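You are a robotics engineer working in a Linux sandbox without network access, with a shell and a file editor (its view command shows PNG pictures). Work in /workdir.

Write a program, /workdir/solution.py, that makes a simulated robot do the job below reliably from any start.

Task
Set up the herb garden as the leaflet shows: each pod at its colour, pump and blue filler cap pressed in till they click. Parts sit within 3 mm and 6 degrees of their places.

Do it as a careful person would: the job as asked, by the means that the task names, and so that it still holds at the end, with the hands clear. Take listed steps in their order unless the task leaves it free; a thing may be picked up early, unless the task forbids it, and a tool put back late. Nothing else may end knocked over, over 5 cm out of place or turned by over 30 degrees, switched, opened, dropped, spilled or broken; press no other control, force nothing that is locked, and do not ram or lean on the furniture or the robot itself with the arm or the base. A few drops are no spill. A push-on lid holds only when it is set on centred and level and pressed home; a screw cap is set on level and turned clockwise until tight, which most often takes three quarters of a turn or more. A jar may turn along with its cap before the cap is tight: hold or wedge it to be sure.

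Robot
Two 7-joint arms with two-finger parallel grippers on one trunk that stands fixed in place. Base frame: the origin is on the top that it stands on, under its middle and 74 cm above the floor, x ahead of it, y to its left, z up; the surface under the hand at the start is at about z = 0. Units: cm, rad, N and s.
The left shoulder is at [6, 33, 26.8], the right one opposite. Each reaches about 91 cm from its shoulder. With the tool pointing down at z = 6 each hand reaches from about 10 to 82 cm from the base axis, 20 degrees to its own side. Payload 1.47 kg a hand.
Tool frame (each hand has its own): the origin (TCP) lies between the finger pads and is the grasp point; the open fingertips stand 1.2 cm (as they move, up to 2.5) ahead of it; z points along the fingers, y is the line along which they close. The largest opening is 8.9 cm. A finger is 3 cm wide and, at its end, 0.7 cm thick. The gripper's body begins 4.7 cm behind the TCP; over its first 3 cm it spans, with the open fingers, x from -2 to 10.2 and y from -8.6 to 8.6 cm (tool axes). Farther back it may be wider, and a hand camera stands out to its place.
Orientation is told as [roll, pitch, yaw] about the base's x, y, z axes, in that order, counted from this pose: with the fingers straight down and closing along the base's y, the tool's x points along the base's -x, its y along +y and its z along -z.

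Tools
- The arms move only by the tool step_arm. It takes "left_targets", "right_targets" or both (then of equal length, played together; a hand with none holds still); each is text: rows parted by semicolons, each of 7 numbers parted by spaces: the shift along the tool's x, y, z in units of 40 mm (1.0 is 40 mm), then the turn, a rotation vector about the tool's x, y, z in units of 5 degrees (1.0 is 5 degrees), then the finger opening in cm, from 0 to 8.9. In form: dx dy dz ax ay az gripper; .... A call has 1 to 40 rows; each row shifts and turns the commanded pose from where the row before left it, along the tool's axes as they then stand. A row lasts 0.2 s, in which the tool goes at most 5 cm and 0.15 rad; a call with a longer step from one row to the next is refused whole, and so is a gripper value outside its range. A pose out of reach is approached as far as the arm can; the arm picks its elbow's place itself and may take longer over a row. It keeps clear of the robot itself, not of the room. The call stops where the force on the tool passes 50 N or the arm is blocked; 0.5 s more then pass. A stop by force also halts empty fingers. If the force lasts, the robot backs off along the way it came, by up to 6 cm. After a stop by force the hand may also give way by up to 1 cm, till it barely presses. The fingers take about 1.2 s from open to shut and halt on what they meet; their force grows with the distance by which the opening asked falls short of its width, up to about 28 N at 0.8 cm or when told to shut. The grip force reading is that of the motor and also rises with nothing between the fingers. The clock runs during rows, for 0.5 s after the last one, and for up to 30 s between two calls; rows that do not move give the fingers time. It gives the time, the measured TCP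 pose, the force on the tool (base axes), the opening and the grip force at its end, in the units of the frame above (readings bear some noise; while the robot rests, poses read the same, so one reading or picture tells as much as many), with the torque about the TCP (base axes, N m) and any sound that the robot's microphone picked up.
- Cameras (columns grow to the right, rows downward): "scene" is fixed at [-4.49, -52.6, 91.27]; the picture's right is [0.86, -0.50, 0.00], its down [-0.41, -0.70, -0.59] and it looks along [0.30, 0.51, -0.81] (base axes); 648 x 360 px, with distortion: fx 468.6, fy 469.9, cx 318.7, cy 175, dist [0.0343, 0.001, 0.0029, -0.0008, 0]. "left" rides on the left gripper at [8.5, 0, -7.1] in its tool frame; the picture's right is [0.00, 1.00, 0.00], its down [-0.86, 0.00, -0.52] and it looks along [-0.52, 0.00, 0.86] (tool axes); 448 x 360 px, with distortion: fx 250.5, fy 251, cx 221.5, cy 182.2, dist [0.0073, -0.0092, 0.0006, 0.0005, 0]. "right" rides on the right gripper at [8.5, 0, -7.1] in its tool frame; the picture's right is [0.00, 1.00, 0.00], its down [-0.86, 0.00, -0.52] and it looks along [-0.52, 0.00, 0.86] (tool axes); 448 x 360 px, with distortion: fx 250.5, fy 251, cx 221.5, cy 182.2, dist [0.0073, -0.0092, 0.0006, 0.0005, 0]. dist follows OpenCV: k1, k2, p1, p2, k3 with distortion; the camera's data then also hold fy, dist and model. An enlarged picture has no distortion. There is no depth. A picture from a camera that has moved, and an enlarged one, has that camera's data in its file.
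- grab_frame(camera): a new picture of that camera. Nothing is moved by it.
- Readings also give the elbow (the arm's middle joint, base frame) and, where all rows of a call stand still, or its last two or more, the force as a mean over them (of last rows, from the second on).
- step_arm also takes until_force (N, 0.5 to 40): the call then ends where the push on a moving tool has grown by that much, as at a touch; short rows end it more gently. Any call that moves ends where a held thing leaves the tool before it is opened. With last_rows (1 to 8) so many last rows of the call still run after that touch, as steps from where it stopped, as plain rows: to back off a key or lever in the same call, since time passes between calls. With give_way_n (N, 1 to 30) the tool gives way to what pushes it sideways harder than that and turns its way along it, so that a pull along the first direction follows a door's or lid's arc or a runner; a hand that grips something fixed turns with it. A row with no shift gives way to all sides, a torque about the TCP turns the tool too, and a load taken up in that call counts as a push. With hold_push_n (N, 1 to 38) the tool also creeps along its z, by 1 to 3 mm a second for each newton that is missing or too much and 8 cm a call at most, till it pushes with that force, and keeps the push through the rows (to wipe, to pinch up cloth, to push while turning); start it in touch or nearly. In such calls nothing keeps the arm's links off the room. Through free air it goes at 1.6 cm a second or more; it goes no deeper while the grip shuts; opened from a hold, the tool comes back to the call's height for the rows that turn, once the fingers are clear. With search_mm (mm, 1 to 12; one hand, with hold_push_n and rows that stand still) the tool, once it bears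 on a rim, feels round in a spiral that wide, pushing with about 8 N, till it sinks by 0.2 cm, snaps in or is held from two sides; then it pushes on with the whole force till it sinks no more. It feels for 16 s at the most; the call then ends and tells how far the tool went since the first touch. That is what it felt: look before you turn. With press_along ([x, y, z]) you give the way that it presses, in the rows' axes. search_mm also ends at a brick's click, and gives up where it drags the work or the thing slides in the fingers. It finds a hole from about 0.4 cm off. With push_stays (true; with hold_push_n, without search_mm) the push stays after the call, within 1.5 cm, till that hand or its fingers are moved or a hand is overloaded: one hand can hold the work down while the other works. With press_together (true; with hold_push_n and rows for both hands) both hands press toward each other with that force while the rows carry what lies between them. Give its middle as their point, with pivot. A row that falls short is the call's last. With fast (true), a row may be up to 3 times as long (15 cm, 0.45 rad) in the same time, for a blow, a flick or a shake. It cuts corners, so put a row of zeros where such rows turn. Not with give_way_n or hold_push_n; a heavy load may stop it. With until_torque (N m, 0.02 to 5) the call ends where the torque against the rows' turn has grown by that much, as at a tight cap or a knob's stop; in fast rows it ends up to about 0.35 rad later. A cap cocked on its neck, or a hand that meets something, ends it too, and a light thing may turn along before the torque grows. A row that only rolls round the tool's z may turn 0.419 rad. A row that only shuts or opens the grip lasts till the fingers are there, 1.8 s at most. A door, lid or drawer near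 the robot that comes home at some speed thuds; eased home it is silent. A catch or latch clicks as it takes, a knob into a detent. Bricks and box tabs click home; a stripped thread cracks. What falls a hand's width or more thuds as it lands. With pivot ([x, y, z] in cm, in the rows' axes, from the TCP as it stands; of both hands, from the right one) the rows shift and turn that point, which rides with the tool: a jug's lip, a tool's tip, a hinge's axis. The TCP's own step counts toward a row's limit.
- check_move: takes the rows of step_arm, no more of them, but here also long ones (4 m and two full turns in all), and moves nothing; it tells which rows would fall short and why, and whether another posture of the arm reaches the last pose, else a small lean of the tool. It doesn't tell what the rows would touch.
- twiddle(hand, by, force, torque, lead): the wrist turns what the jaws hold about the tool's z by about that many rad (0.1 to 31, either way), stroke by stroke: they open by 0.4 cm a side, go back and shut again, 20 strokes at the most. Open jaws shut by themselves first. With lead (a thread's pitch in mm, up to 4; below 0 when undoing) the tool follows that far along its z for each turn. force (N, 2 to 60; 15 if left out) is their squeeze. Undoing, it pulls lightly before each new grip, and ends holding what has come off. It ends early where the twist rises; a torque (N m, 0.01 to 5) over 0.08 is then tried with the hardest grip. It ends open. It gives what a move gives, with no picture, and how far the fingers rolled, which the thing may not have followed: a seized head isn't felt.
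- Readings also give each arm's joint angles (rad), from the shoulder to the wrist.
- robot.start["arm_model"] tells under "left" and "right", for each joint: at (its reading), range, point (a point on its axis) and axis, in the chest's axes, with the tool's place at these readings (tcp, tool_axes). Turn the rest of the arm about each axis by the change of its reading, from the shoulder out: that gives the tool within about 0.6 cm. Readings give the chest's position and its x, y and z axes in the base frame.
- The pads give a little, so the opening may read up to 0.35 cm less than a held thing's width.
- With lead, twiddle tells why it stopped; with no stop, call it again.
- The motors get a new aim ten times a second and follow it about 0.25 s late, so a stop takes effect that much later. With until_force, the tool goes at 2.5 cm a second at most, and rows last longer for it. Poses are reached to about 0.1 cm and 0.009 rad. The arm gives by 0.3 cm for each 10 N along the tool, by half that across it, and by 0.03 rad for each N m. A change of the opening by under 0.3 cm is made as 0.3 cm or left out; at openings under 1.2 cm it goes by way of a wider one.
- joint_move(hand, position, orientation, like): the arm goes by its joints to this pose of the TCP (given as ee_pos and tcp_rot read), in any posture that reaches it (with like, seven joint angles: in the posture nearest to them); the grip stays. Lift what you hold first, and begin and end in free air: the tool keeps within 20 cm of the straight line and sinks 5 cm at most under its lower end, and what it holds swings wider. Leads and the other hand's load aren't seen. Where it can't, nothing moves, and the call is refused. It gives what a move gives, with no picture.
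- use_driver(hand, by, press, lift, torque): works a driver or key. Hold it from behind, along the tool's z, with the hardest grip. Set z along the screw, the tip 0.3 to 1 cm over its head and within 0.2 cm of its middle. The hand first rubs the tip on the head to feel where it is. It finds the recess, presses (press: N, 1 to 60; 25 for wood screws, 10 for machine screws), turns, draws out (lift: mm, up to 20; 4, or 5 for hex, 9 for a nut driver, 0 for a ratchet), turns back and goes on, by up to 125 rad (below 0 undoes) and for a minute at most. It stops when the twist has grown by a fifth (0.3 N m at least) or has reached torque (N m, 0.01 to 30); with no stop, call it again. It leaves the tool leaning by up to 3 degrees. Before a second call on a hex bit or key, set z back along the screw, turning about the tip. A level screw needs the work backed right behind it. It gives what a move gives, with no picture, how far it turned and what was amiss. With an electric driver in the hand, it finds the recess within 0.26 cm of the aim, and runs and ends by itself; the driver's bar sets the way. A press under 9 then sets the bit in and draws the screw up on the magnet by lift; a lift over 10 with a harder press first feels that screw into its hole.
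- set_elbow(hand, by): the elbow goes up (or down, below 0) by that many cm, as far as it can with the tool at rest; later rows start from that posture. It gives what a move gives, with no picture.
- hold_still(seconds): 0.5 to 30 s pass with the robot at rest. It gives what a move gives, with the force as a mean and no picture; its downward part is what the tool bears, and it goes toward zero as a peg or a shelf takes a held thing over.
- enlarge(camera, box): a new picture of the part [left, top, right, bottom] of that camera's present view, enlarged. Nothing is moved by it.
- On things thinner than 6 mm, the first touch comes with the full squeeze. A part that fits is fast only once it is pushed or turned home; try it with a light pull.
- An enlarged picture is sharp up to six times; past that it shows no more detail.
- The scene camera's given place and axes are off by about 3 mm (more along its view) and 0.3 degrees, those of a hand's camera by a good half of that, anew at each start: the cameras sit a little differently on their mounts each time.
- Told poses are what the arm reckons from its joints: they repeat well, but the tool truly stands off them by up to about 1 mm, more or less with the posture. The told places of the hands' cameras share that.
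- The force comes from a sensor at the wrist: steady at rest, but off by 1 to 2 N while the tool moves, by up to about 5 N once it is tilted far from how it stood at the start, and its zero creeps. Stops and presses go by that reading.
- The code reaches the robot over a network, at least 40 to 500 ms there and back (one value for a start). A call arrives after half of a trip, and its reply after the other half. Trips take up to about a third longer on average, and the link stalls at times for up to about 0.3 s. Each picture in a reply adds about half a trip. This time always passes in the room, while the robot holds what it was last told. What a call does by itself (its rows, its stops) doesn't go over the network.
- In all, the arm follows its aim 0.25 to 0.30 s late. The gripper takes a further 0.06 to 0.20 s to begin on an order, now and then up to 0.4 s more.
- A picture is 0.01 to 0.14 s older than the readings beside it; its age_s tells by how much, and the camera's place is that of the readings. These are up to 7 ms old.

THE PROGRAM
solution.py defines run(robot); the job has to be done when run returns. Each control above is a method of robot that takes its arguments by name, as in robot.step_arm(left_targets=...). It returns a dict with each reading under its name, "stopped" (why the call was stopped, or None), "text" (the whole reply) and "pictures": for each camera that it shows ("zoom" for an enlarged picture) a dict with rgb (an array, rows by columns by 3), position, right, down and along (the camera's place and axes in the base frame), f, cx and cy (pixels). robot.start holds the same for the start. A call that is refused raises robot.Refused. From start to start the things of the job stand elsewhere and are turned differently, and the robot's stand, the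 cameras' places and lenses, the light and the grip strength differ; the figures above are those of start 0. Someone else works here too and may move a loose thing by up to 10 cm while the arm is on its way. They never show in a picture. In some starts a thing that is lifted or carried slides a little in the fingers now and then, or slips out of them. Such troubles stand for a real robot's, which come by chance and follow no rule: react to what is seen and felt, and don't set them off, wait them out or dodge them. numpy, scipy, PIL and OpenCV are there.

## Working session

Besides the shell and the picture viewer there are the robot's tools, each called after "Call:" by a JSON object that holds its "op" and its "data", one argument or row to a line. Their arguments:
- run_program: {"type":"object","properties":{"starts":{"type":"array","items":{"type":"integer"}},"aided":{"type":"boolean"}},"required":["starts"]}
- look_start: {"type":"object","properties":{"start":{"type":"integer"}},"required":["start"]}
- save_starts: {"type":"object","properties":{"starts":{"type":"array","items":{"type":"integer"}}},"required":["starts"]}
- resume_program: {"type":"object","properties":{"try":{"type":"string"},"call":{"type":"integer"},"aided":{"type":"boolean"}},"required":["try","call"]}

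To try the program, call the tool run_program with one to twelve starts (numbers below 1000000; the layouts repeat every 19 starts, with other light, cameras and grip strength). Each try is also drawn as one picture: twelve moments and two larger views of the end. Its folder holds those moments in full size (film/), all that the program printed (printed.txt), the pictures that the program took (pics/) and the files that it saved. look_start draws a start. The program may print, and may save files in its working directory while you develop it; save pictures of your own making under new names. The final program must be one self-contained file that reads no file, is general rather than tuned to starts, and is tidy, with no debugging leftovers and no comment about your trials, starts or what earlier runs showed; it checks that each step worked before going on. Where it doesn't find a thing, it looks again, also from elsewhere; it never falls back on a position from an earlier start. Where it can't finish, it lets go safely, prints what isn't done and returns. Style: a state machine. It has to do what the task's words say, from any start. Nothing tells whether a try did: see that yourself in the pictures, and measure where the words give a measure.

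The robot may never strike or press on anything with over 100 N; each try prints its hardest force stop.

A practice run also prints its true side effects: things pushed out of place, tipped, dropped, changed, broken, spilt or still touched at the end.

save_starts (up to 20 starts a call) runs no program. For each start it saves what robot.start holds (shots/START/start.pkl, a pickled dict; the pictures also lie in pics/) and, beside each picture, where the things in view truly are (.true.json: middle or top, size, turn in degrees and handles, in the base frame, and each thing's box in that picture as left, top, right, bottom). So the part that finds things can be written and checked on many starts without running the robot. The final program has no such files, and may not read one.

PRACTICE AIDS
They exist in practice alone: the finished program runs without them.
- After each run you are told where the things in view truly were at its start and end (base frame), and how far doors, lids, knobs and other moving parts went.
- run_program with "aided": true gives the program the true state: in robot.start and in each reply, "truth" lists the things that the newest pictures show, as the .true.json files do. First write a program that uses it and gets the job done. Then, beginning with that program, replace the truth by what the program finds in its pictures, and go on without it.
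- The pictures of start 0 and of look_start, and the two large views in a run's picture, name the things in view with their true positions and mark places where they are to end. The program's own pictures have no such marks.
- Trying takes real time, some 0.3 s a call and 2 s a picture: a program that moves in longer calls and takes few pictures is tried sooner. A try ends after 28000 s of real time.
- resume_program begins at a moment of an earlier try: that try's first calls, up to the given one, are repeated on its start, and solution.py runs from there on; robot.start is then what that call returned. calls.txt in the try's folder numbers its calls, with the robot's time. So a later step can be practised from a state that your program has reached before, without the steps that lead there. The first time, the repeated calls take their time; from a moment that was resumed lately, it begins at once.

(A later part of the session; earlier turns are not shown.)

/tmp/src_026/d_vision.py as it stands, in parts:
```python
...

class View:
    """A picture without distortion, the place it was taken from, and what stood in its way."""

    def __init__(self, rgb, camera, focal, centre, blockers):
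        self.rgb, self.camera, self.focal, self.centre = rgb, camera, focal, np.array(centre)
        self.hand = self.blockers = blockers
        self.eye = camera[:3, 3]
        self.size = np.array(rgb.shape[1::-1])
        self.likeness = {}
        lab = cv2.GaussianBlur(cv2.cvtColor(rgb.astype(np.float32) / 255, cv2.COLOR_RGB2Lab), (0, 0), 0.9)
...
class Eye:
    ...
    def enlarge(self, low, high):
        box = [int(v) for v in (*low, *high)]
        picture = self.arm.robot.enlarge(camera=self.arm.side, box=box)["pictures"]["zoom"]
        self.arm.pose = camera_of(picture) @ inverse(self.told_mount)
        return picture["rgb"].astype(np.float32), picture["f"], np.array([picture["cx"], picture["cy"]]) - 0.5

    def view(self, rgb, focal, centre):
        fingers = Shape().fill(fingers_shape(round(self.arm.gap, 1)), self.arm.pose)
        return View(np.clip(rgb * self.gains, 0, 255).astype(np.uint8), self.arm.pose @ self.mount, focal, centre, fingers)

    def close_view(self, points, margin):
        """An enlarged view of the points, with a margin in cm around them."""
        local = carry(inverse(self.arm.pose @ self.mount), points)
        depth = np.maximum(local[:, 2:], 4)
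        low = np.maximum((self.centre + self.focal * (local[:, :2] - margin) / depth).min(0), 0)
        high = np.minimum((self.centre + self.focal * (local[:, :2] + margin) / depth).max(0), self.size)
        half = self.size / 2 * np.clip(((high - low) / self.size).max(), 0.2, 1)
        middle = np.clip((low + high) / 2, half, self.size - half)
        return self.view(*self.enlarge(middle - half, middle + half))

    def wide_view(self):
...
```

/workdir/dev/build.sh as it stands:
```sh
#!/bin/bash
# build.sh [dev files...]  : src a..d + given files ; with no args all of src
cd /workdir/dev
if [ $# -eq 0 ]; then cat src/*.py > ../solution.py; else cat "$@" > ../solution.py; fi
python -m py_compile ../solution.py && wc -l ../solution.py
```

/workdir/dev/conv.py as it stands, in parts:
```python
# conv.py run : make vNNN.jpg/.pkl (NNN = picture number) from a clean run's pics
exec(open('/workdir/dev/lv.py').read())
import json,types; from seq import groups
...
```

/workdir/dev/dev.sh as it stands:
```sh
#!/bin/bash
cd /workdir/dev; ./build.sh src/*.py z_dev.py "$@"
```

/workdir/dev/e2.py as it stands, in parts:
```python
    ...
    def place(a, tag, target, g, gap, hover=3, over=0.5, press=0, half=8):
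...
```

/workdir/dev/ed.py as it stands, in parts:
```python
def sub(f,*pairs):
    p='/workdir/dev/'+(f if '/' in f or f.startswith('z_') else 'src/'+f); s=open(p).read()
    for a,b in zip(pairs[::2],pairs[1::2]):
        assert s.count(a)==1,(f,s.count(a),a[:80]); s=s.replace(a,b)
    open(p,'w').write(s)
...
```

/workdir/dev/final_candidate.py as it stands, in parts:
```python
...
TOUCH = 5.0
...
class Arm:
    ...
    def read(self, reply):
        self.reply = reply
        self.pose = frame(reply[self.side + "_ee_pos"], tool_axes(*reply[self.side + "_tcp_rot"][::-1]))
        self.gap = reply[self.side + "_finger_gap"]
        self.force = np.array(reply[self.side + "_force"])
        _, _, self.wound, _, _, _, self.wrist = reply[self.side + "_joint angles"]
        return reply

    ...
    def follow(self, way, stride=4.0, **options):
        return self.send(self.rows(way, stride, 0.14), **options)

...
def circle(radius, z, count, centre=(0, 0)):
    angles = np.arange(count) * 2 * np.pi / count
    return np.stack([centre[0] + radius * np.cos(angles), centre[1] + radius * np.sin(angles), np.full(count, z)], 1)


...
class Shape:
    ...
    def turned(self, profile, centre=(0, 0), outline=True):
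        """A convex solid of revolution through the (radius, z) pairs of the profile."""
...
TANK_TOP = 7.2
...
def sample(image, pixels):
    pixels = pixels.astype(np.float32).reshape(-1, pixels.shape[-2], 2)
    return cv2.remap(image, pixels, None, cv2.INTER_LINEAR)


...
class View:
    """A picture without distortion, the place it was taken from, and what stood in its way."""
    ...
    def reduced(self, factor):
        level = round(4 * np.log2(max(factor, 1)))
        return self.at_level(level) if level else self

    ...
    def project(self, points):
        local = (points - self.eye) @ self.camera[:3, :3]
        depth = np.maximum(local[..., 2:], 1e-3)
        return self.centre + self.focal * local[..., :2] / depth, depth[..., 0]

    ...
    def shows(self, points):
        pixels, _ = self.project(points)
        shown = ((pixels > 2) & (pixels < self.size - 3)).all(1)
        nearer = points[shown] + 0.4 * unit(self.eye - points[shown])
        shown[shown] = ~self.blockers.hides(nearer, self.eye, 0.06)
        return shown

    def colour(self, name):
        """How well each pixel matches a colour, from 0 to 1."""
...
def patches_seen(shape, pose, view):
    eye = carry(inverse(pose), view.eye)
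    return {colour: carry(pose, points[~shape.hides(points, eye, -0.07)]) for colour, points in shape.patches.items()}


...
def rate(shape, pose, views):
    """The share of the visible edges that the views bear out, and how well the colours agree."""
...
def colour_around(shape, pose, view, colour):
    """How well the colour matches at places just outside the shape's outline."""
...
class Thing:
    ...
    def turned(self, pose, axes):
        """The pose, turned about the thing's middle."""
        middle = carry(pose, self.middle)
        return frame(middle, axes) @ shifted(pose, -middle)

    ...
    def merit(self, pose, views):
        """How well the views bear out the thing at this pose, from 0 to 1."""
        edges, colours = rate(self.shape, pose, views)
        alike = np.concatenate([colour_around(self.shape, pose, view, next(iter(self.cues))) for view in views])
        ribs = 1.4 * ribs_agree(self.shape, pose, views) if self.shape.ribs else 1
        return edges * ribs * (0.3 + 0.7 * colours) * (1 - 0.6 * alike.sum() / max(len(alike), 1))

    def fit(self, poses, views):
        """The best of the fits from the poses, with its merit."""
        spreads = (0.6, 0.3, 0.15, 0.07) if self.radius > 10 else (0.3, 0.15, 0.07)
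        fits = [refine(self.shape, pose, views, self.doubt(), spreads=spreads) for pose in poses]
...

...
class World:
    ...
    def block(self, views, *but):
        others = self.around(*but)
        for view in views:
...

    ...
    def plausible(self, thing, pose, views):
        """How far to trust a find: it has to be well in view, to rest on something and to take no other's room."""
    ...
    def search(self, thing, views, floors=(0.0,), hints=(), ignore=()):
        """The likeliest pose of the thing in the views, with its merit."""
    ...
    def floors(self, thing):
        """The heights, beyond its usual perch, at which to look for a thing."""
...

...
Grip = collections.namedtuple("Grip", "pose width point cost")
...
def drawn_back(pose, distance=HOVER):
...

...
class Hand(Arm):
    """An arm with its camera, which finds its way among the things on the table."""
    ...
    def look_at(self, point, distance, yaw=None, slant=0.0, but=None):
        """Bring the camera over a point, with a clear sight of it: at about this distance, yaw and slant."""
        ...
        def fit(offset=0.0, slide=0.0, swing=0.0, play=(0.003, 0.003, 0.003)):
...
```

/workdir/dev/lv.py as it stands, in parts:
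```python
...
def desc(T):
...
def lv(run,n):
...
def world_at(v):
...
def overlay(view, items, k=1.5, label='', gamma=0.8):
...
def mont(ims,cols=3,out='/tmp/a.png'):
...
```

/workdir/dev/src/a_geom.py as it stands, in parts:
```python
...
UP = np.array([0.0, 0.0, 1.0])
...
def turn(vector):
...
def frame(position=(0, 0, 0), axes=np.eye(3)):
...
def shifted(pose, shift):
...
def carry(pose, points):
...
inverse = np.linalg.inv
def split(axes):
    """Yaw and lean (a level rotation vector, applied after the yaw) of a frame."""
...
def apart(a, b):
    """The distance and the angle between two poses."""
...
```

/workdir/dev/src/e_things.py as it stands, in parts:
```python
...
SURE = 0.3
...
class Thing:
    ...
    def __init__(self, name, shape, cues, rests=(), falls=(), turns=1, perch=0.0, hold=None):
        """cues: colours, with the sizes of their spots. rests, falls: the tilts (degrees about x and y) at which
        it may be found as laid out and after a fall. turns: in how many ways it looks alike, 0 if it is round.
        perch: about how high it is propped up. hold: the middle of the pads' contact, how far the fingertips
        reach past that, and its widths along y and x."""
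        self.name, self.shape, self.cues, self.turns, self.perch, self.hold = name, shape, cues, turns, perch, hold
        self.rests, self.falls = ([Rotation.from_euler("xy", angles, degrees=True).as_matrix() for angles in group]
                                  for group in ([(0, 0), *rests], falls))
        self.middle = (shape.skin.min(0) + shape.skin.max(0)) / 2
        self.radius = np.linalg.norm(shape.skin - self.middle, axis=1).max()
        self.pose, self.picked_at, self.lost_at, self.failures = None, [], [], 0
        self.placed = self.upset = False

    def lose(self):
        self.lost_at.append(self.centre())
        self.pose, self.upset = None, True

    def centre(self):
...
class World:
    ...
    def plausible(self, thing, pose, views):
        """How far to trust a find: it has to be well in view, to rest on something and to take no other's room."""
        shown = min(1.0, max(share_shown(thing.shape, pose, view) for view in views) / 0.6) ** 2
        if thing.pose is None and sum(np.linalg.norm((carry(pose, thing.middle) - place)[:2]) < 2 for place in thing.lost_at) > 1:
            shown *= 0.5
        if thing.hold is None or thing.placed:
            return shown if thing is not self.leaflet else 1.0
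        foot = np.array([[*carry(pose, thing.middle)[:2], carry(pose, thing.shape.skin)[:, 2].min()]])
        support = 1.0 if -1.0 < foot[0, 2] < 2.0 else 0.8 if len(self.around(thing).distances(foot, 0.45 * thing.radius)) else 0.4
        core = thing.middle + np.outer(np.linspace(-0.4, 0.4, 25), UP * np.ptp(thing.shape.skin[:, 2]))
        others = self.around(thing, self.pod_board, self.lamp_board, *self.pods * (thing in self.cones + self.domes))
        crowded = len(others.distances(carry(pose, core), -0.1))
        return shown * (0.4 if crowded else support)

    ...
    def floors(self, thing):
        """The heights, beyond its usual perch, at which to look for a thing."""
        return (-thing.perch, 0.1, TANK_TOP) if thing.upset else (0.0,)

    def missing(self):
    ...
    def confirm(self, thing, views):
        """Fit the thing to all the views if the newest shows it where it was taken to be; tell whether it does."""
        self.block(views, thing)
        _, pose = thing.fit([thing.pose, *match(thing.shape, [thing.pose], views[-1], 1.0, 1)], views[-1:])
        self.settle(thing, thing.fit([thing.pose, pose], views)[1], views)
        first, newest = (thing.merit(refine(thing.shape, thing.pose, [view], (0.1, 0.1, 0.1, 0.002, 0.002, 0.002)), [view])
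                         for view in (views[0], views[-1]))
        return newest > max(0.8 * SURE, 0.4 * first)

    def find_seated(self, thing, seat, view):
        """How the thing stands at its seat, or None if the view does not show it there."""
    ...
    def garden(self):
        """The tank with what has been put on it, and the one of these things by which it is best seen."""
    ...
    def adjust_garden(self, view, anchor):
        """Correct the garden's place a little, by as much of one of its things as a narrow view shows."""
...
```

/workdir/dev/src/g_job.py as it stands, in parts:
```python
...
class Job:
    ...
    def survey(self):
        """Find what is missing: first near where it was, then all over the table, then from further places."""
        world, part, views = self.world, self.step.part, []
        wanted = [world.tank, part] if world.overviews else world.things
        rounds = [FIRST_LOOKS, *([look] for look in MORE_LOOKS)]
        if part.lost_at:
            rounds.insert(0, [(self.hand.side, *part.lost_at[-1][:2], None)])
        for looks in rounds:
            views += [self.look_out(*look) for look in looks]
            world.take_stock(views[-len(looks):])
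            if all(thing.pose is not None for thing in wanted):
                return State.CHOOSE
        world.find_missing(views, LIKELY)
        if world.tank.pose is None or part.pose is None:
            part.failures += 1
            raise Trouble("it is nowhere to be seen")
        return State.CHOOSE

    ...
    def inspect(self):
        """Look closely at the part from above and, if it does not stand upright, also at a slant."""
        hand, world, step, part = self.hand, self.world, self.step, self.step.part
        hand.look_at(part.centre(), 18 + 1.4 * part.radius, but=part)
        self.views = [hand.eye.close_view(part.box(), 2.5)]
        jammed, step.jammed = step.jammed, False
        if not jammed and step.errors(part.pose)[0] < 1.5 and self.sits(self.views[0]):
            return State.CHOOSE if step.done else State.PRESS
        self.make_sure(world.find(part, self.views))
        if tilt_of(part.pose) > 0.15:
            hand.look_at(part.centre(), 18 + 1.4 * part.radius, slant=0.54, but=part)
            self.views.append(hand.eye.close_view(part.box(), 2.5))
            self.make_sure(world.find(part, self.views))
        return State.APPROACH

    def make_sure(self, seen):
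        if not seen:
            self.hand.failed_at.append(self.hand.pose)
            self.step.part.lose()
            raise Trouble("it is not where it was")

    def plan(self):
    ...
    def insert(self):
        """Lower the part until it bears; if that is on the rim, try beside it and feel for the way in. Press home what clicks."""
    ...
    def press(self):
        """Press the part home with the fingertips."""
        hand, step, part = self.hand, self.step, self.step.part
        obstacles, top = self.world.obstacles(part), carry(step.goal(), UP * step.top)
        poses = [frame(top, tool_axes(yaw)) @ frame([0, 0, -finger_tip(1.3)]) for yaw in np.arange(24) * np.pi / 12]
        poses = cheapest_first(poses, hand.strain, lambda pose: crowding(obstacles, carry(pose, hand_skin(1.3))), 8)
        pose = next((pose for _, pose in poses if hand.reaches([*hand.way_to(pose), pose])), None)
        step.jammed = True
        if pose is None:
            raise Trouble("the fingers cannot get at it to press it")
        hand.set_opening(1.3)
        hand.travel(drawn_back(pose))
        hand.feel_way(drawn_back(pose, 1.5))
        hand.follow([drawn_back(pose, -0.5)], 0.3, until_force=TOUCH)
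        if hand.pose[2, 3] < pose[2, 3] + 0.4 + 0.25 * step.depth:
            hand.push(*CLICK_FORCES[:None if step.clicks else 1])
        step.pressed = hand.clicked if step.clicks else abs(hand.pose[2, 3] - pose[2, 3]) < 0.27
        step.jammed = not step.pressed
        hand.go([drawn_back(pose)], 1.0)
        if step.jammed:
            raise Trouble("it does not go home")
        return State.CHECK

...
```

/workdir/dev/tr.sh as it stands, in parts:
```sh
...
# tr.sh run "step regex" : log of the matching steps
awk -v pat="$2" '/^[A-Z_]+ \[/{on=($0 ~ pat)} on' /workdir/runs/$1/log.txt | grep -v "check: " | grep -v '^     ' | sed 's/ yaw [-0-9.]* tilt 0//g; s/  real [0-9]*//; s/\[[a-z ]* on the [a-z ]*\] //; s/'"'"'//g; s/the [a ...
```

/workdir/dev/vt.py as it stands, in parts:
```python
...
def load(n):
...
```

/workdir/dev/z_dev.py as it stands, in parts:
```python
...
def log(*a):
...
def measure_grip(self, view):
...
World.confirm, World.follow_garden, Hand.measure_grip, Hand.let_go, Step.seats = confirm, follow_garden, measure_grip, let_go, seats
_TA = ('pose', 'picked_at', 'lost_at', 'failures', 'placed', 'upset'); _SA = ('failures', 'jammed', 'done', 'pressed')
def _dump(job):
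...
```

View /tmp/a.png

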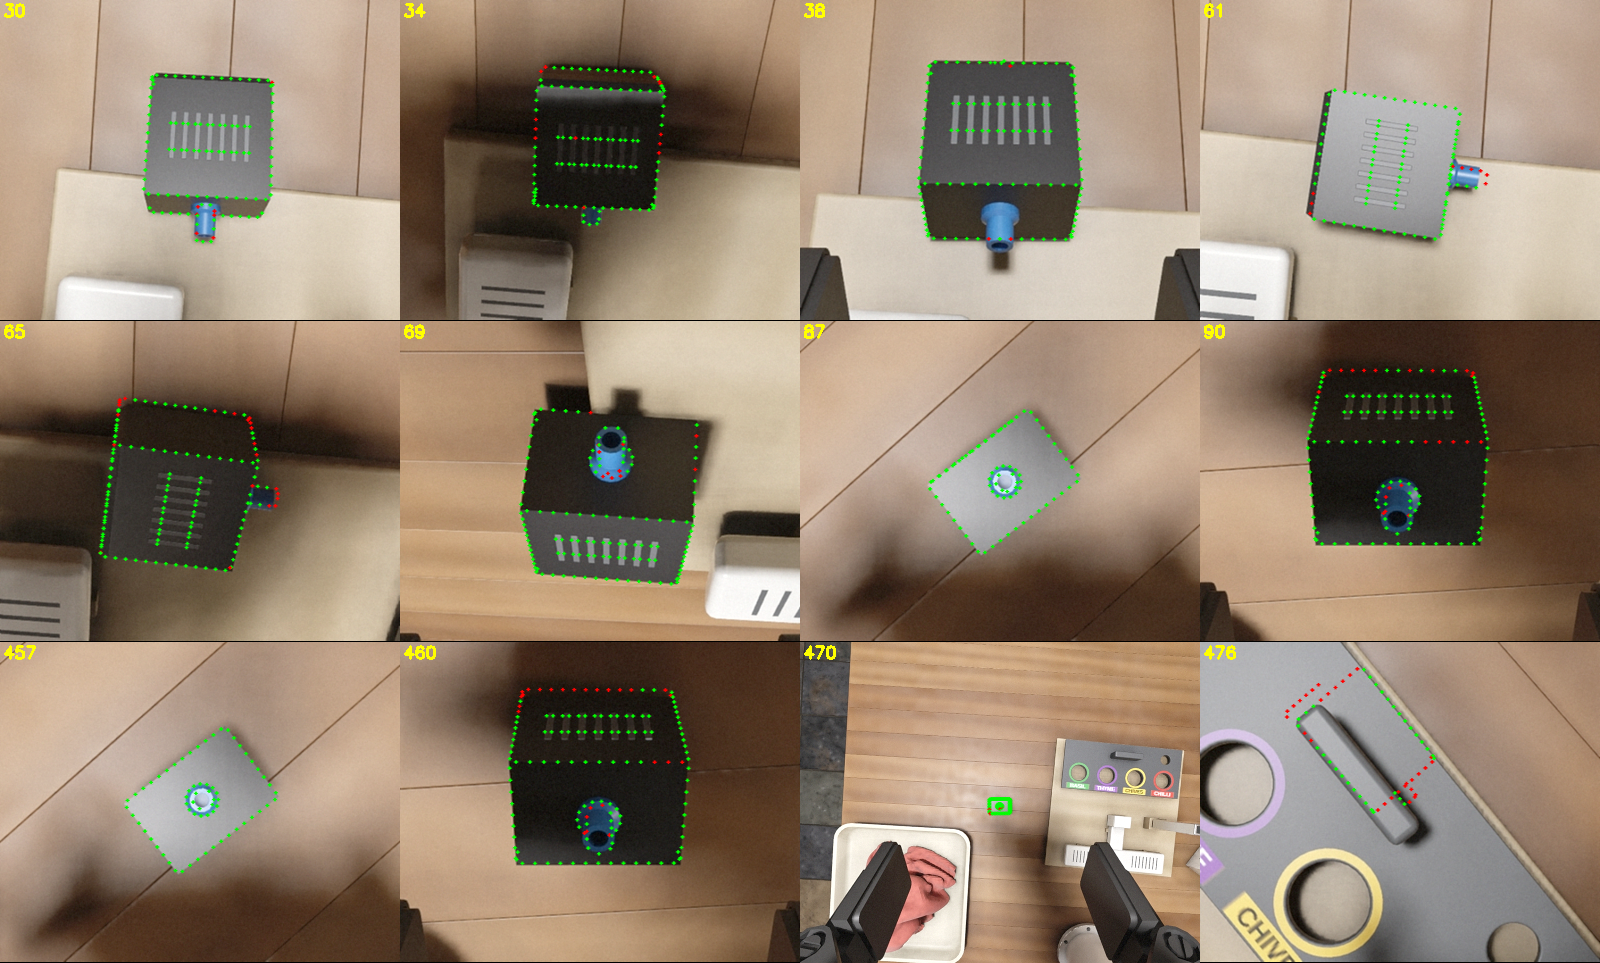

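```bash
cd /workdir/runs; grep -B5 "Slipped" 02[6-9]*/log.txt 03[0-7]*/log.txt | grep -v "part \[\|confirm\|check:" | sed 's/_start/ /; s/\/log.txt//' | cut -c1-210 | head -70; grep -n "def finger_tip" -A6 ../dev/src/c_shapes.py; grep -n "PUMP_TOP =" ../dev/src/c_shapes.py
```

```text
029 113-  grip to_seat True pitch 0 lean 0 twist 1.13 open 5.6 [0.   0.   2.15] w 4.0 cost 0.0
029 113-PICK [yellow pod on the deck] right call 162  real 671
029 113-  gap 3.97 F before [ 0.6  0.3 -0.3] after [ 0.8  0.1 -0.1]
029 113-AIM [yellow pod on the deck] right call 168  real 686
029 113-   #170 t315 {} [ 39.67 -19.45  18.43] F[ 0.9  0.1 -0.2] gap 0.0 STOP | the held thing left the tool; the commanded pose is now the  {'heard': 'thud'}
029 113:  !! TROUBLE Slipped the yellow pod slipped out of the fingers
--
030 116-  grip to_seat False pitch 0 lean 0 twist 1.20 open 4.4 [0.   0.   2.06] w 2.8 cost 0.0
030 116-PICK [cap on the deck] right call 527  real 2260
030 116-  gap 2.73 F before [-0.2  0.9 -0.5] after [ 0.   0.6 -0.4]
030 116-SET_ASIDE [cap on the deck] right call 533  real 2277
030 116-   #535 t1000 {} [24.13 -5.92 16.39] F[ 0.3  0.6 -0.3] gap 0.0 STOP | the held thing left the tool; the commanded pose is now the  {'heard': 'thud'}
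030 116:  !! TROUBLE Slipped the cap slipped out of the fingers
--
030 116-  grip to_seat False pitch 133 lean 46 twist 1.78 open 4.4 [-0.36 -0.    1.79] w 2.8 cost 6.7
030 116-PICK [cap on the deck] right call 559  real 2424
030 116-  gap 2.79 F before [-0.6  0.9  0.5] after [-0.5  0.9 -0.1]
030 116-SET_ASIDE [cap on the deck] right call 563  real 2436
030 116-   #565 t1084 {} [32.04 -4.39 16.86] F[ 0.2  0.7 -0.3] gap 0.0 STOP | the held thing left the tool; the commanded pose is now the  {'heard': 'thud'}
030 116:  !! TROUBLE Slipped the cap slipped out of the fingers
--
030 116-  grip to_seat False pitch 0 lean 0 twist -1.82 open 4.4 [0.   0.   2.06] w 2.8 cost 0.0
030 116-PICK [cap on the deck] right call 675  real 2952
030 116-  gap 2.79 F before [0.8 0.5 0.1] after [ 0.6  0.8 -0.2]
030 116-SET_ASIDE [cap on the deck] right call 680  real 2968
030 116-   #682 t1381 {} [ 34.84 -11.6   16.46] F[ 0.7  0.9 -0.3] gap 0.0 STOP | the held thing left the tool; the commanded pose is now the  {'heard': 'thud'}
030 116:  !! TROUBLE Slipped the cap slipped out of the fingers
--
030 116-  grip to_seat False pitch 0 lean 0 twist -0.88 open 4.4 [0.   0.   2.06] w 2.8 cost 0.0
030 116-PICK [cap on the deck] right call 694  real 3030
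030 116-  gap 2.75 F before [ 0.7  0.7 -0.3] after [ 0.7  0.7 -0.7]
030 116-SET_ASIDE [cap on the deck] right call 700  real 3050
030 116-   #702 t1423 {} [ 48.1  -27.97   8.48] F[ 0.6  0.6 -0.3] gap 0.0 STOP | the held thing left the tool; the commanded pose is now the  {'heard': 'thud'}
030 116:  !! TROUBLE Slipped the cap slipped out of the fingers
--
033 123-  grip to_seat True pitch 0 lean 0 twist -1.62 open 3.8 [0.   0.   2.09] w 2.2 cost 0.0
033 123-PICK [hood on the post] left call 507  real 1932
033 123-  gap 2.2 F before [-0.4 -0.1  0.8] after [-0.2  0.1 -0.4]
033 123-AIM [hood on the post] left call 512  real 1944
033 123-   #514 t842 {} [27.23 37.28 19.97] F[-0.1  0.3  0.9] gap 0.0 STOP | the held thing left the tool; the commanded pose is now the  {'heard': 'thud'}
033 123:  !! TROUBLE Slipped the hood slipped out of the fingers
--
033 124-  grip to_seat True pitch 15 lean 15 twist -0.39 open 5.6 [ 0.   -0.    1.85] w 4.0 cost 0.1
033 124-PICK [dome on the red pod] right call 362  real 1597
033 124-  gap 3.87 F before [-0.1 -0.3  0.9] after [ 0.  -0.3  0.6]
033 124-AIM [dome on the red pod] right call 366  real 1610
033 124-   #368 t642 {} [ 23.9  -12.26  16.46] F[-0.1 -0.1  0.8] gap 1.35 STOP | the held thing left the tool; the commanded pose is now the  {'heard': 'thud'}
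033 124:  !! TROUBLE Slipped the dome slipped out of the fingers
--
033 125-  grip to_seat False pitch 30 lean 61 twist -1.80 open 5.6 [-0.7   0.    1.85] w 4.0 cost 0.8
033 125-PICK [pump on the tank] left call 79  real 394
033 125-   #84 t164 {} [36.74  5.3   5.89] F[-0.3  0.2  0.3] gap 2.3 STOP | the held thing left the tool; the commanded pose is now the  {}
033 125:  !! TROUBLE Slipped the pump slipped out of the fingers
--
035 133-  grip to_seat True pitch 0 lean 0 twist -0.47 open 5.6 [0.   0.   1.85] w 4.0 cost 0.0
035 133-PICK [pump on the tank] left call 60  real 288
035 133-  gap 4.0 F before [ 0.4 -0.3  0.2] after [ 0.5 -0.4 -0.9]
035 133-AIM [pump on the tank] left call 65  real 308
035 133-   #67 t116 {} [29.4  43.1  21.37] F[ 0.7 -0.5 -0.3] gap 0.0 STOP | the held thing left the tool; the commanded pose is now the  {}
035 133:  !! TROUBLE Slipped the pump slipped out of the fingers
--
035 134-AIM [red pod on the deck] right call 457  real 2026
035 134-  follow v76 deck False merit 0.10 [0. 0. 0.] [0. 0. 0.]
035 134-  !! TROUBLE GardenMoved the garden is not where it was
035 134-RECOVER [red pod on the deck] right call 460  real 2046
035 134-   #462 t855 {} [ 42.02 -38.78  28.11] F[ 0.1 -0.4 -0.8] gap 1.33 STOP | the held thing left the tool; the commanded pose is now the  {'heard': 'thud'}
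035 134:  !! TROUBLE Slipped the red pod slipped out of the fingers
--
036 135-  grip to_seat False pitch 60 lean 18 twist -2.22 open 5.6 [0.7  0.   1.85] w 4.0 cost 2.0
036 135-PICK [pump on the tank] left call 63  real 286
314:def finger_tip(gap):
315-    """How far the fingertips stand ahead of the TCP; the linkage draws them back as it opens."""
316-    return np.interp(gap, (0, 2, 4, 6, 7.5, 8.9), (2.5, 2.55, 2.45, 2.15, 1.75, 1.2))
317-
318-
319-@functools.cache
320-def fingers_shape(gap):
143:PUMP_TOP = 4.05
```

```bash
cd /workdir/dev; cat > /tmp/p3.py <<'E'
exec(open('/workdir/dev/lv.py').read())
import re
def cols(p,pose,v):
    o={}
    for c,pts in patches_seen(p.shape,pose,v).items():
        pts=pts[v.shows(pts)]
        if len(pts): o[c]=(len(pts),round(float(sample(v.colour(c),v.project(pts)[0])[0].mean()),2))
    return o
for run,ns in (('038_start201',(60,64,68,86,97,167,173,183,186,196,214,224,229,239,242)),('038_start204',(34,65,87,90,145,190,235,274,277))):
  for n in ns:
    v=lv(run,n); W,p=world_at(v); p.pose=None; p.upset=True
    sc,pose=W.search(p,[v],W.floors(p))
    if pose is None: print(n,None); continue
    print(run[-3:],n,'%.2f'%sc,desc(pose),'e %.2f'%rate(p.shape,pose,[v])[0],cols(p,pose,v),'around %.2f'%colour_around(p.shape,pose,v,'grey').mean(),'pl %.2f'%W.plausible(p,pose,[v]),'grain %.2f'%v.grain,'L',np.percentile(v.rgb.mean(2),(25,50,75,95)).round(),flush=True)
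E
OMP_NUM_THREADS=1 python /tmp/p3.py &
cat > /tmp/p4.py <<'E'
import glob,cv2,numpy as np,pickle,re
out=[]
for f in glob.glob('/workdir/runs/0[23]*/log.txt'):
    r=f[:-8]
    if int(r.split('/')[-1][:3])<26: continue
    for kind,n in set(re.findall(r'(search|confirm|in hand|seated) v(\d+)',open(f).read())):
        im=cv2.imread('%s/v%03d.jpg'%(r,int(n)),cv2.IMREAD_REDUCED_COLOR_4)
        if im.shape[1]>150: continue
        d=pickle.load(open('%s/v%03d.pkl'%(r,int(n)),'rb'))
        out.append((float(np.median(im.mean(2))),r.split('/')[-1],int(n),kind,d['names'][d['part']]))
out.sort(); pickle.dump(out,open('/tmp/dark.pkl','wb')); print(len(out),np.percentile([o[0] for o in out],(1,5,25,50))); print(out[:14])
E
python /tmp/p4.py; wait
```

```text
201 60 0.58 [28.5  37.84  2.82] y-155.1 t110.0 e 0.89 {'grey': (16, 0.71), 'blue': (6, 0.67)} around 0.17 pl 1.00 grain 1.24 L [ 56. 112. 131. 178.]
201 64 0.45 [28.5  37.83  2.3 ] y-154.9 t101.9 e 0.83 {'grey': (16, 0.46)} around 0.13 pl 1.00 grain 1.20 L [ 75. 118. 129. 156.]
201 68 0.64 [28.42 37.79  2.77] y-156.0 t106.3 e 0.81 {'grey': (16, 0.74), 'blue': (12, 0.91)} around 0.03 pl 1.00 grain 1.16 L [ 89. 103. 132. 161.]
3653 [23.17333333 39.66666667 70.         88.33333333]
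[(14.333333333333334, '032_start122', 7, 'in hand', 'pump'), (15.666666666666666, '037_start139', 10, 'in hand', 'pump'), (16.333333333333332, '032_start136', 11, 'in hand', 'pump'), (16.333333333333332, '034_start130', 7, 'in hand', 'pump'), (16.5, '028_start111', 15, 'in hand', 'pump'), (17.333333333333332, '028_start109', 7, 'in hand', 'pump'), (18.0, '032_start120', 10, 'in hand', 'pump'), (18.333333333333332, '027_start104', 7, 'in hand', 'pump'), (18.666666666666668, '026_start102', 11, 'in hand', 'pump'), (18.666666666666668, '035_start133', 18, 'in hand', 'pump'), (18.666666666666668, '035_start134', 12, 'in hand', 'pump'), (19.0, '026_start101', 10, 'in hand', 'pump'), (19.0, '036_start134', 12, 'in hand', 'pump'), (19.0, '037_start141', 7, 'in hand', 'pump')]
201 86 0.18 [13.09 -0.96  4.14] y69.9 t95.4 e 0.35 {'grey': (18, 0.49), 'blue': (11, 0.27)} around 0.00 pl 1.00 grain 2.16 L [15. 21. 43. 79.]
201 97 0.19 [12.75 -0.62  2.05] y154.8 t96.5 e 0.37 {'grey': (16, 0.48), 'blue': (12, 0.26)} around 0.00 pl 1.00 grain 1.91 L [ 17.  28.  56. 130.]
201 167 0.23 [ 39.12 -10.26  10.94] y-172.0 t113.5 e 0.53 {'grey': (18, 0.73)} around 0.49 pl 0.80 grain 1.29 L [ 39.  77. 131. 172.]
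201 173 0.23 [ 32.13 -12.27   3.79] y-142.4 t107.7 e 0.47 {'grey': (12, 0.98), 'blue': (4, 0.0)} around 0.50 pl 1.00 grain 1.19 L [ 56.  94. 164. 192.]
201 183 0.20 [ 20.08 -12.71  10.18] y102.2 t93.3 e 0.61 {'grey': (18, 0.63), 'blue': (10, 0.0)} around 0.24 pl 0.80 grain 1.08 L [ 59.  92. 154. 189.]
201 186 0.16 [19.47 -6.98 10.73] y9.5 t117.9 e 0.43 {'grey': (16, 0.45)} around 0.30 pl 0.80 grain 1.13 L [ 65.  88. 146. 182.]
201 196 0.21 [27.86 -9.39  3.12] y98.6 t100.4 e 0.62 {'grey': (16, 0.96), 'blue': (8, 0.0)} around 0.73 pl 1.00 grain 0.93 L [ 77. 166. 181. 195.]
201 214 0.18 [28.15 -9.34  2.82] y98.2 t92.8 e 0.61 {'grey': (18, 0.95), 'blue': (13, 0.0)} around 0.85 pl 1.00 grain 0.93 L [ 92. 160. 175. 188.]
201 224 0.09 [ 41.54 -11.59   2.02] y80.6 t94.4 e 0.51 {'grey': (12, 0.44), 'blue': (2, 0.0)} around 0.17 pl 0.40 grain 1.04 L [ 66. 100. 177. 210.]
201 229 0.12 [ 53.47 -15.54   2.56] y-82.4 t83.6 e 0.45 {'grey': (4, 0.29)} around 0.00 pl 0.57 grain 1.19 L [ 58.  76. 125. 163.]
201 239 0.37 [27.26 -9.53  3.35] y100.1 t80.5 e 0.60 {'grey': (9, 0.96)} around 0.54 pl 1.00 grain 1.08 L [ 64.  97. 160. 195.]
201 242 0.25 [29.07 -4.97  4.49] y10.5 t111.2 e 0.53 {'grey': (16, 0.96)} around 0.79 pl 1.00 grain 1.02 L [ 96. 128. 154. 178.]
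204 34 0.41 [30.51 45.09  1.51] y-3.7 t78.3 e 0.76 {'grey': (16, 0.3), 'blue': (6, 0.56)} around 0.00 pl 1.00 grain 1.51 L [ 30.  67. 119. 171.]
204 65 0.35 [30.47 41.86  2.74] y83.3 t91.8 e 0.68 {'grey': (16, 0.26), 'blue': (12, 0.48)} around 0.01 pl 1.00 grain 1.51 L [ 31.  68. 117. 160.]
204 87 0.74 [38.27 52.06  0.28] y82.0 t4.9 e 0.91 {'grey': (19, 0.87), 'blue': (18, 0.67)} around 0.05 pl 1.00 grain 1.14 L [ 80. 135. 159. 173.]
204 90 0.53 [38.21 52.03  0.14] y81.9 t2.2 e 0.74 {'grey': (14, 0.22), 'blue': (12, 0.99)} around 0.00 pl 1.00 grain 1.56 L [ 26.  42. 128. 158.]
204 145 0.27 [48.82 26.23  1.84] y84.7 t6.9 e 0.49 {'grey': (18, 0.74), 'blue': (16, 0.0)} around 0.00 pl 1.00 grain 1.51 L [ 28.  86. 129. 166.]
204 190 0.16 [47.79 23.41  3.85] y100.7 t96.9 e 0.34 {'grey': (14, 0.94), 'blue': (2, 0.0)} around 0.64 pl 1.00 grain 1.27 L [ 80. 109. 127. 155.]
204 235 0.21 [32.08 -2.66  3.62] y146.8 t106.4 e 0.60 {'grey': (18, 0.92), 'blue': (5, 0.0)} around 0.78 pl 1.00 grain 1.05 L [109. 173. 189. 208.]
204 274 0.29 [28.9   0.16  2.49] y-35.3 t85.0 e 0.74 {'grey': (17, 0.88), 'blue': (15, 0.0)} around 0.53 pl 1.00 grain 0.97 L [153. 188. 205. 221.]
204 277 0.23 [32.42 -0.83  2.78] y152.1 t89.3 e 0.61 {'grey': (16, 0.76), 'blue': (13, 0.0)} around 0.50 pl 1.00 grain 1.08 L [109. 149. 187. 212.]
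```

```bash
cd /workdir/dev; cat > /tmp/p5.py <<'E'
exec(open('/workdir/dev/lv.py').read())
def variant(v,kind):
    rgb=v.rgb.astype(np.float32)
    if 'd' in kind:
        soft=cv2.GaussianBlur(rgb,(0,0),1.6); dark=np.clip((30-cv2.dilate(soft.mean(2),np.ones((7,7))))/12,0,1)[...,None]; rgb=rgb+dark*(soft-rgb)
    if 'a' in kind:
        level=cv2.GaussianBlur(cv2.dilate(cv2.GaussianBlur(rgb,(0,0),2).max(2),np.ones((31,31))),(0,0),12); rgb=rgb*np.clip(70/level,1,3)[...,None]
    if 'g' in kind: rgb=rgb*np.clip(60/np.median(rgb),1,3)
    w=View(np.clip(rgb+.5,0,255).astype(np.uint8),v.camera,v.focal,v.centre,v.hand)
    return w.reduced(2) if 'r' in kind else w
D=[o for o in pickle.load(open('/tmp/dark.pkl','rb'))]
cases=[('038_start201',86,'x'),('038_start201',97,'x')]+[o[1:4] for o in D if o[3]!='in hand'][:9]+[o[1:4] for o in D if o[3]=='in hand'][:4]
kinds=('','d','a','g','r','da','ar','gr'); print(kinds); ims=[]
for run,n,k in cases:
    v=lv(run,n); W,p=world_at(v); p.upset=True
    if k=='x': p.pose=frame([13.0,-0.55,1.4],turn(UP*np.radians(65))@turn([np.pi/2,0,0])); p.pose=W.search(p,[lv(run,101)],W.floors(p))[1]
    out=[]
    for kind in kinds:
        w=variant(v,kind); W.block([w],p); s,q=p.fit([p.pose],[w]); f=np.mean([p.merit(shifted(p.turned(q,turn(UP*.5)),d),[w]) for d in circle(1,0,4)]); out.append('%.2f/%.2f'%(s,f))
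        if k=='x' and kind in ('','da','ar','gr'): ims.append(overlay(w,[(p.shape,q)],400/w.size[0],kind,1))
    print(run[-3:],n,k,p.name,'%.0f'%np.median(v.rgb),*out,flush=True)
mont(ims,4)
E
OMP_NUM_THREADS=1 python /tmp/p5.py
```

```text
('', 'd', 'a', 'g', 'r', 'da', 'ar', 'gr')
201 86 x pump 21 0.18/0.04 0.18/0.03 0.27/0.07 0.27/0.07 0.23/0.03 0.28/0.04 0.32/0.04 0.31/0.04
201 97 x pump 27 0.22/0.05 0.18/0.03 0.33/0.08 0.32/0.08 0.21/0.03 0.28/0.04 0.33/0.05 0.33/0.05
104 8 search pump 24 0.28/0.05 0.22/0.04 0.33/0.07 0.34/0.07 0.22/0.04 0.25/0.05 0.26/0.05 0.27/0.05
134 28 search green pod 21 0.60/0.08 0.60/0.07 0.71/0.12 0.76/0.13 0.56/0.06 0.71/0.09 0.71/0.08 0.77/0.09
134 28 seated green pod 21 0.60/0.08 0.60/0.07 0.71/0.12 0.76/0.13 0.56/0.06 0.71/0.09 0.71/0.08 0.77/0.09
125 16 search pump 25 0.30/0.05 0.26/0.04 0.38/0.08 0.38/0.08 0.30/0.03 0.34/0.05 0.35/0.05 0.37/0.05
125 12 search pump 25 0.32/0.06 0.29/0.05 0.37/0.09 0.35/0.09 0.33/0.05 0.34/0.06 0.41/0.07 0.42/0.07
104 12 search pump 28 0.53/0.07 0.52/0.05 0.60/0.10 0.59/0.09 0.54/0.04 0.60/0.07 0.59/0.06 0.58/0.06
123 17 search pump 32 0.55/0.06 0.55/0.05 0.60/0.08 0.59/0.08 0.58/0.05 0.61/0.06 0.63/0.06 0.62/0.06
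100 5 confirm pump 30 0.50/0.06 0.49/0.05 0.51/0.08 0.53/0.08 0.49/0.04 0.50/0.06 0.50/0.05 0.51/0.05
107 5 confirm pump 29 0.57/0.06 0.54/0.05 0.56/0.07 0.58/0.07 0.54/0.04 0.55/0.06 0.55/0.05 0.56/0.05
122 7 in hand pump 15 0.28/0.11 0.29/0.10 0.32/0.12 0.34/0.12 0.29/0.09 0.30/0.10 0.30/0.10 0.36/0.10
139 10 in hand pump 16 0.26/0.13 0.24/0.12 0.26/0.13 0.26/0.13 0.23/0.10 0.25/0.11 0.33/0.09 0.32/0.09
136 11 in hand pump 15 0.34/0.13 0.30/0.10 0.30/0.12 0.42/0.16 0.29/0.10 0.32/0.11 0.27/0.10 0.35/0.13
130 7 in hand pump 17 0.20/0.07 0.18/0.06 0.19/0.07 0.29/0.10 0.16/0.04 0.19/0.06 0.16/0.04 0.24/0.06
```

View /tmp/a.png

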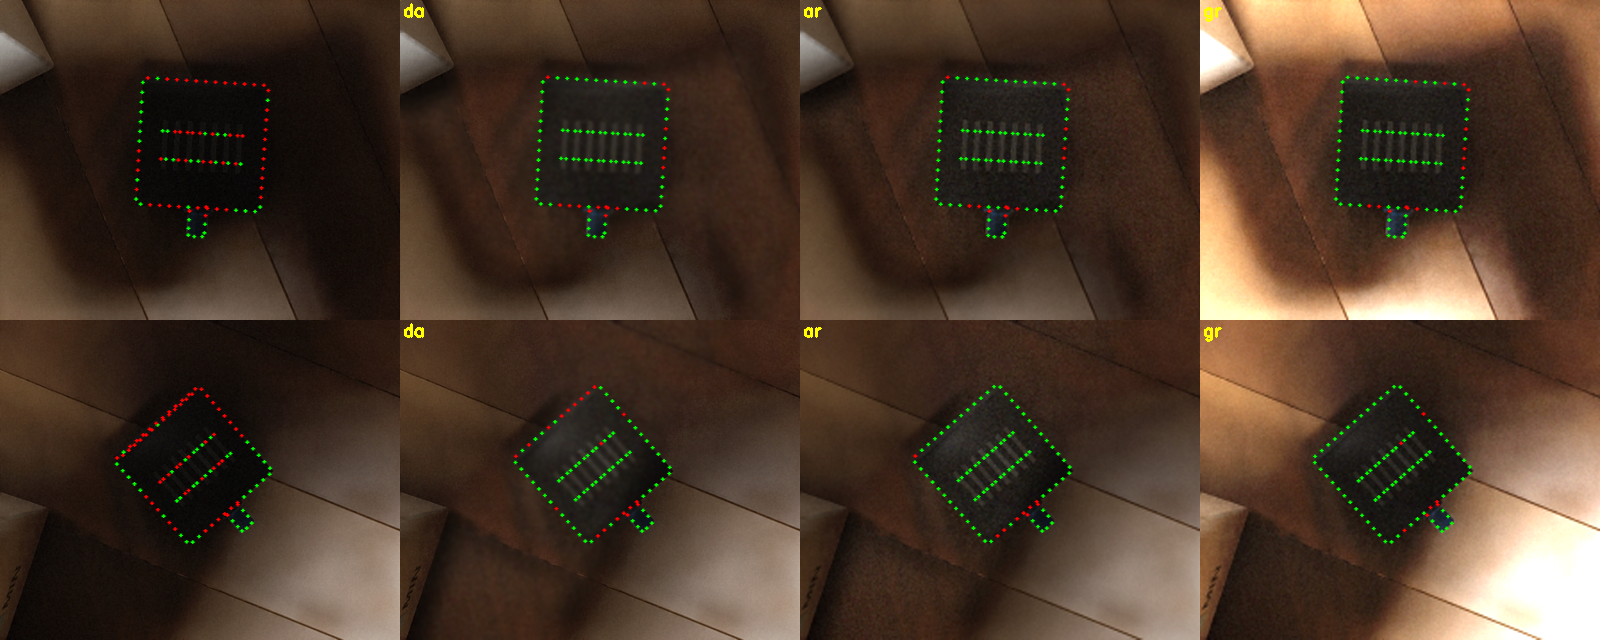

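```bash
cd /workdir/dev; cp -r src /tmp/src_038; python - <<'E'
exec(open('ed.py').read())
sub('d_vision.py','''class View:
''','''def lift_shadows(rgb):
    """The picture with its deep shadows brightened."""
    brightest = cv2.dilate(cv2.GaussianBlur(rgb, (0, 0), 2).max(2), np.ones((31, 31)))
    return rgb * np.clip(70 / (cv2.GaussianBlur(brightest, (0, 0), 12) + 1), 1, 3)[..., None]


class View:
''','''        return self.view(*self.enlarge(middle - half, middle + half))
''','''        rgb, focal, centre = self.enlarge(middle - half, middle + half)
        return self.view(lift_shadows(rgb), focal, centre)
''')
sub('e_things.py','''        self.pose, self.picked_at, self.lost_at, self.failures = None, [], [], 0
        self.placed = self.upset = False

    def lose(self):
        self.lost_at.append(self.centre())
        self.pose, self.upset = None, True
''','''        self.picked_at, self.missed_at, self.failures = [], [], 0
        self.pose = self.lost_at = None
        self.placed = self.upset = False

    def lose(self):
        self.lost_at, self.pose, self.upset = self.centre(), None, True

    def misses(self, pose):
        """How often a close look has failed to show it at about this place."""
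        return sum(np.linalg.norm((carry(pose, self.middle) - place)[:2]) < 2.5 for place in self.missed_at)
''','''        if thing.pose is None and sum(np.linalg.norm((carry(pose, thing.middle) - place)[:2]) < 2 for place in thing.lost_at) > 1:
            shown *= 0.5
''','''        if thing.pose is None:
            shown *= 0.75 ** thing.misses(pose)
''','''        return (-thing.perch, 0.1, TANK_TOP) if thing.upset else (0.0,)
''','''        if not thing.upset:
            return (0.0,)
        return (-thing.perch, 0.1) if thing is self.pump else (-thing.perch, 0.1, TANK_TOP)
''','''        return newest > max(0.8 * SURE, 0.4 * first)
''','''        return newest > max(0.8 * SURE, 0.4 * first) * 0.7 ** min(thing.misses(thing.pose), 2)
''','''        """Fit the thing to all the views if the newest shows it where it was taken to be; tell whether it does."""
''','''        """Fit the thing to all the views if the newest shows it where it was taken to be; tell whether it does.
        Less is asked at a place where it was missed and then found again, since it is hard to see there."""
''')
sub('g_job.py','''        if part.lost_at:
            rounds.insert(0, [(self.hand.side, *part.lost_at[-1][:2], None)])
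''','''        if part.lost_at is not None:
            rounds.insert(0, [(self.hand.side, *part.lost_at[:2], None)])
''','''        """Look closely at the part from above and, if it does not stand upright, also at a slant."""
        hand, world, step, part = self.hand, self.world, self.step, self.step.part
        hand.look_at(part.centre(), 18 + 1.4 * part.radius, but=part)
''','''        """Look closely at the part from above and, if it does not stand upright, also at a slant.
        Where it has been missed before, keep farther off, so that the hand casts less shadow on it."""
        hand, world, step, part = self.hand, self.world, self.step, self.step.part
        distance = min(18 + 1.4 * part.radius + 11 * part.misses(part.pose), 42)
        hand.look_at(part.centre(), distance, but=part)
''','''hand.look_at(part.centre(), 18 + 1.4 * part.radius, slant=0.54, but=part)''','''hand.look_at(part.centre(), distance, slant=0.54, but=part)''',
'''            self.hand.failed_at.append(self.hand.pose)
            self.step.part.lose()
''','''            self.hand.failed_at.append(self.hand.pose)
            self.step.part.missed_at.append(self.step.part.centre())
            self.step.part.lose()
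''','''        hand.follow([drawn_back(pose, -0.5)], 0.3, until_force=TOUCH)
        if hand.pose[2, 3] < pose[2, 3] + 0.4 + 0.25 * step.depth:
''','''        touched = hand.follow([drawn_back(pose, -0.8)], 0.3, until_force=TOUCH)["stopped"]
        if touched and hand.pose[2, 3] < pose[2, 3] + 0.4 + 0.25 * step.depth:
''')
sub('z_dev.py',"'lost_at', ","'lost_at', 'missed_at', ")
E
grep -n "lost_at" src/*; grep -A3 "^PRESS" ../runs/03[3-7]*/log.txt | grep until_force | awk '{print /STOP/}' | sort | uniq -c
cat > /tmp/p6.py <<'E'
exec(open('/workdir/dev/lv.py').read())
import re
def lit(v):
    w=View(np.clip(lift_shadows(v.rgb.astype(np.float32))+.01,0,255).astype(np.uint8),v.camera,v.focal,v.centre,v.hand); w.d=v.d; return w
stat={}
for r in sorted(sum((glob.glob('/workdir/runs/'+g) for g in sys.argv[1].split()),[])):
    run=r.split('/')[-1]; L=open(r+'/log.txt').read()
    for kind,n in re.findall(r'(confirm|in hand|seated) v(\d+) ',L):
        n=int(n); out=[]
        for f in (lambda v:v,lit):
            v=f(lv(run,n)); W,p=world_at(v); p0=p.pose
            if kind=='confirm':
                V=[f(lv(run,n-1)),v]; ok=W.confirm(p,V); q=p.pose
            elif kind=='seated':
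                p.upset=True; an=W.garden()[1]; a=an.pose; W.adjust_garden(v,an); q=W.find_seated(p,an.pose@inverse(a)@p0,v); ok=q is not None; q=p0 if q is None else q
            else:
                h=Hand.__new__(Hand); h.world=W; h.load=p; h.pose=v.d['tool']; h.grip=Grip(inverse(p.pose)@h.pose,1,p.hold[0],0); ok=h.measure_grip(v); q=p.pose
            out.append((ok,q,p.merit(q,[v])))
        d=apart(out[0][1],out[1][1])[0]; k=(kind,p.name.split()[-1]); stat.setdefault(k,[]).append([out[0][2],out[1][2],d])
        if out[0][0]!=out[1][0] or d>0.2: print(run,n,k,[(bool(o[0]),round(float(o[2]),2),round(float(apart(o[1],p0)[0]),2)) for o in out],'%.2f'%d,flush=True)
for k,a in sorted(stat.items()): print(k,len(a),np.median(a,0),np.min(a,0)[:2],'%.2f'%np.max(a,0)[2])
E
export OMP_NUM_THREADS=1; (timeout 560 python /tmp/p6.py "037*" > /tmp/o1.txt 2>&1 &  timeout 560 python /tmp/p6.py "033*" > /tmp/o2.txt 2>&1; wait); cat /tmp/o1.txt /tmp/o2.txt
```

```text
src/e_things.py:26:        self.pose = self.lost_at = None
src/e_things.py:30:        self.lost_at, self.pose, self.upset = self.centre(), None, True
src/g_job.py:120:        if part.lost_at is not None:
src/g_job.py:121:            rounds.insert(0, [(self.hand.side, *part.lost_at[:2], None)])
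     19 1
('confirm', 'cap') 4 [0.7  0.69 0.  ] [0.55 0.54] 0.01
('confirm', 'cone') 16 [0.72 0.72 0.  ] [0.6  0.61] 0.01
('confirm', 'deck') 4 [0.54 0.54 0.  ] [0.45 0.46] 0.01
('confirm', 'dome') 21 [0.59 0.59 0.  ] [0.02 0.02] 0.01
('confirm', 'hood') 4 [0.62 0.62 0.  ] [0.59 0.59] 0.00
('confirm', 'pod') 16 [0.76 0.76 0.  ] [0.67 0.67] 0.00
('confirm', 'post') 4 [0.42 0.42 0.  ] [0.33 0.33] 0.00
('confirm', 'pump') 9 [0.64 0.64 0.  ] [0.47 0.48] 0.01
('in hand', 'cap') 8 [0.64 0.64 0.  ] [0.3  0.32] 0.01
('in hand', 'cone') 16 [0.6 0.6 0. ] [0.35 0.39] 0.03
('in hand', 'deck') 8 [0.82 0.82 0.  ] [0.76 0.76] 0.01
('in hand', 'dome') 16 [0.58 0.57 0.  ] [0.43 0.41] 0.00
('in hand', 'hood') 8 [0.47 0.47 0.  ] [0.24 0.24] 0.00
('in hand', 'pod') 16 [0.66 0.65 0.  ] [0.52 0.52] 0.03
('in hand', 'post') 8 [0.19 0.2  0.  ] [0.11 0.12] 0.03
('in hand', 'pump') 12 [0.46 0.47 0.01] [0.34 0.36] 0.04
('seated', 'cap') 4 [0.91 0.91 0.  ] [0.79 0.79] 0.00
('seated', 'cone') 16 [0.85 0.85 0.  ] [0.43 0.43] 0.00
('seated', 'deck') 4 [0.79 0.79 0.  ] [0.75 0.75] 0.00
('seated', 'dome') 16 [0.59 0.59 0.  ] [0.47 0.47] 0.00
('seated', 'hood') 4 [0.51 0.51 0.  ] [0.47 0.47] 0.00
('seated', 'pod') 16 [0.81 0.8  0.  ] [0.7 0.7] 0.00
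('seated', 'post') 4 [0.43 0.43 0.  ] [0.39 0.39] 0.00
('seated', 'pump') 4 [0.63 0.63 0.  ] [0.41 0.4 ] 0.00
033_start125 79 ('confirm', 'dome') [(True, 0.47, 0.24), (True, 0.54, 0.32)] 0.26
('confirm', 'cap') 7 [0.7  0.71 0.  ] [0.62 0.62] 0.07
('confirm', 'cone') 16 [0.74 0.73 0.  ] [0.54 0.55] 0.01
('confirm', 'deck') 4 [0.69 0.69 0.  ] [0.6 0.6] 0.00
('confirm', 'dome') 19 [0.57 0.56 0.01] [0.45 0.44] 0.26
('confirm', 'hood') 5 [0.58 0.58 0.  ] [0.5 0.5] 0.00
('confirm', 'pod') 16 [0.73 0.73 0.  ] [0.6 0.6] 0.00
('confirm', 'post') 4 [0.45 0.45 0.  ] [0.4 0.4] 0.00
('confirm', 'pump') 12 [0.61 0.61 0.  ] [0.36 0.4 ] 0.14
('in hand', 'cap') 10 [0.64 0.63 0.  ] [0.2 0.2] 0.03
('in hand', 'cone') 16 [0.53 0.55 0.  ] [0.41 0.42] 0.07
('in hand', 'deck') 8 [0.8  0.78 0.  ] [0.74 0.71] 0.01
('in hand', 'dome') 16 [0.51 0.5  0.  ] [0.37 0.36] 0.03
('in hand', 'hood') 8 [0.37 0.37 0.  ] [0.25 0.26] 0.00
('in hand', 'pod') 16 [0.67 0.66 0.  ] [0.43 0.43] 0.00
('in hand', 'post') 8 [0.18 0.17 0.01] [0.11 0.12] 0.03
('in hand', 'pump') 13 [0.36 0.4  0.01] [0.22 0.23] 0.02
('seated', 'cap') 4 [0.82 0.81 0.  ] [0.79 0.79] 0.00
('seated', 'cone') 16 [0.87 0.87 0.  ] [0.78 0.78] 0.00
('seated', 'deck') 4 [0.76 0.76 0.  ] [0.63 0.63] 0.00
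('seated', 'dome') 16 [0.57 0.57 0.  ] [0.49 0.49] 0.00
('seated', 'hood') 4 [0.36 0.36 0.  ] [0.24 0.24] 0.00
('seated', 'pod') 16 [0.79 0.78 0.  ] [0.72 0.71] 0.00
('seated', 'post') 4 [0.52 0.52 0.  ] [0.39 0.37] 0.00
('seated', 'pump') 4 [0.47 0.49 0.  ] [0.34 0.34] 0.00
```

```bash
cd /workdir/dev; ./dev.sh
```

```text
2058 ../solution.py
```

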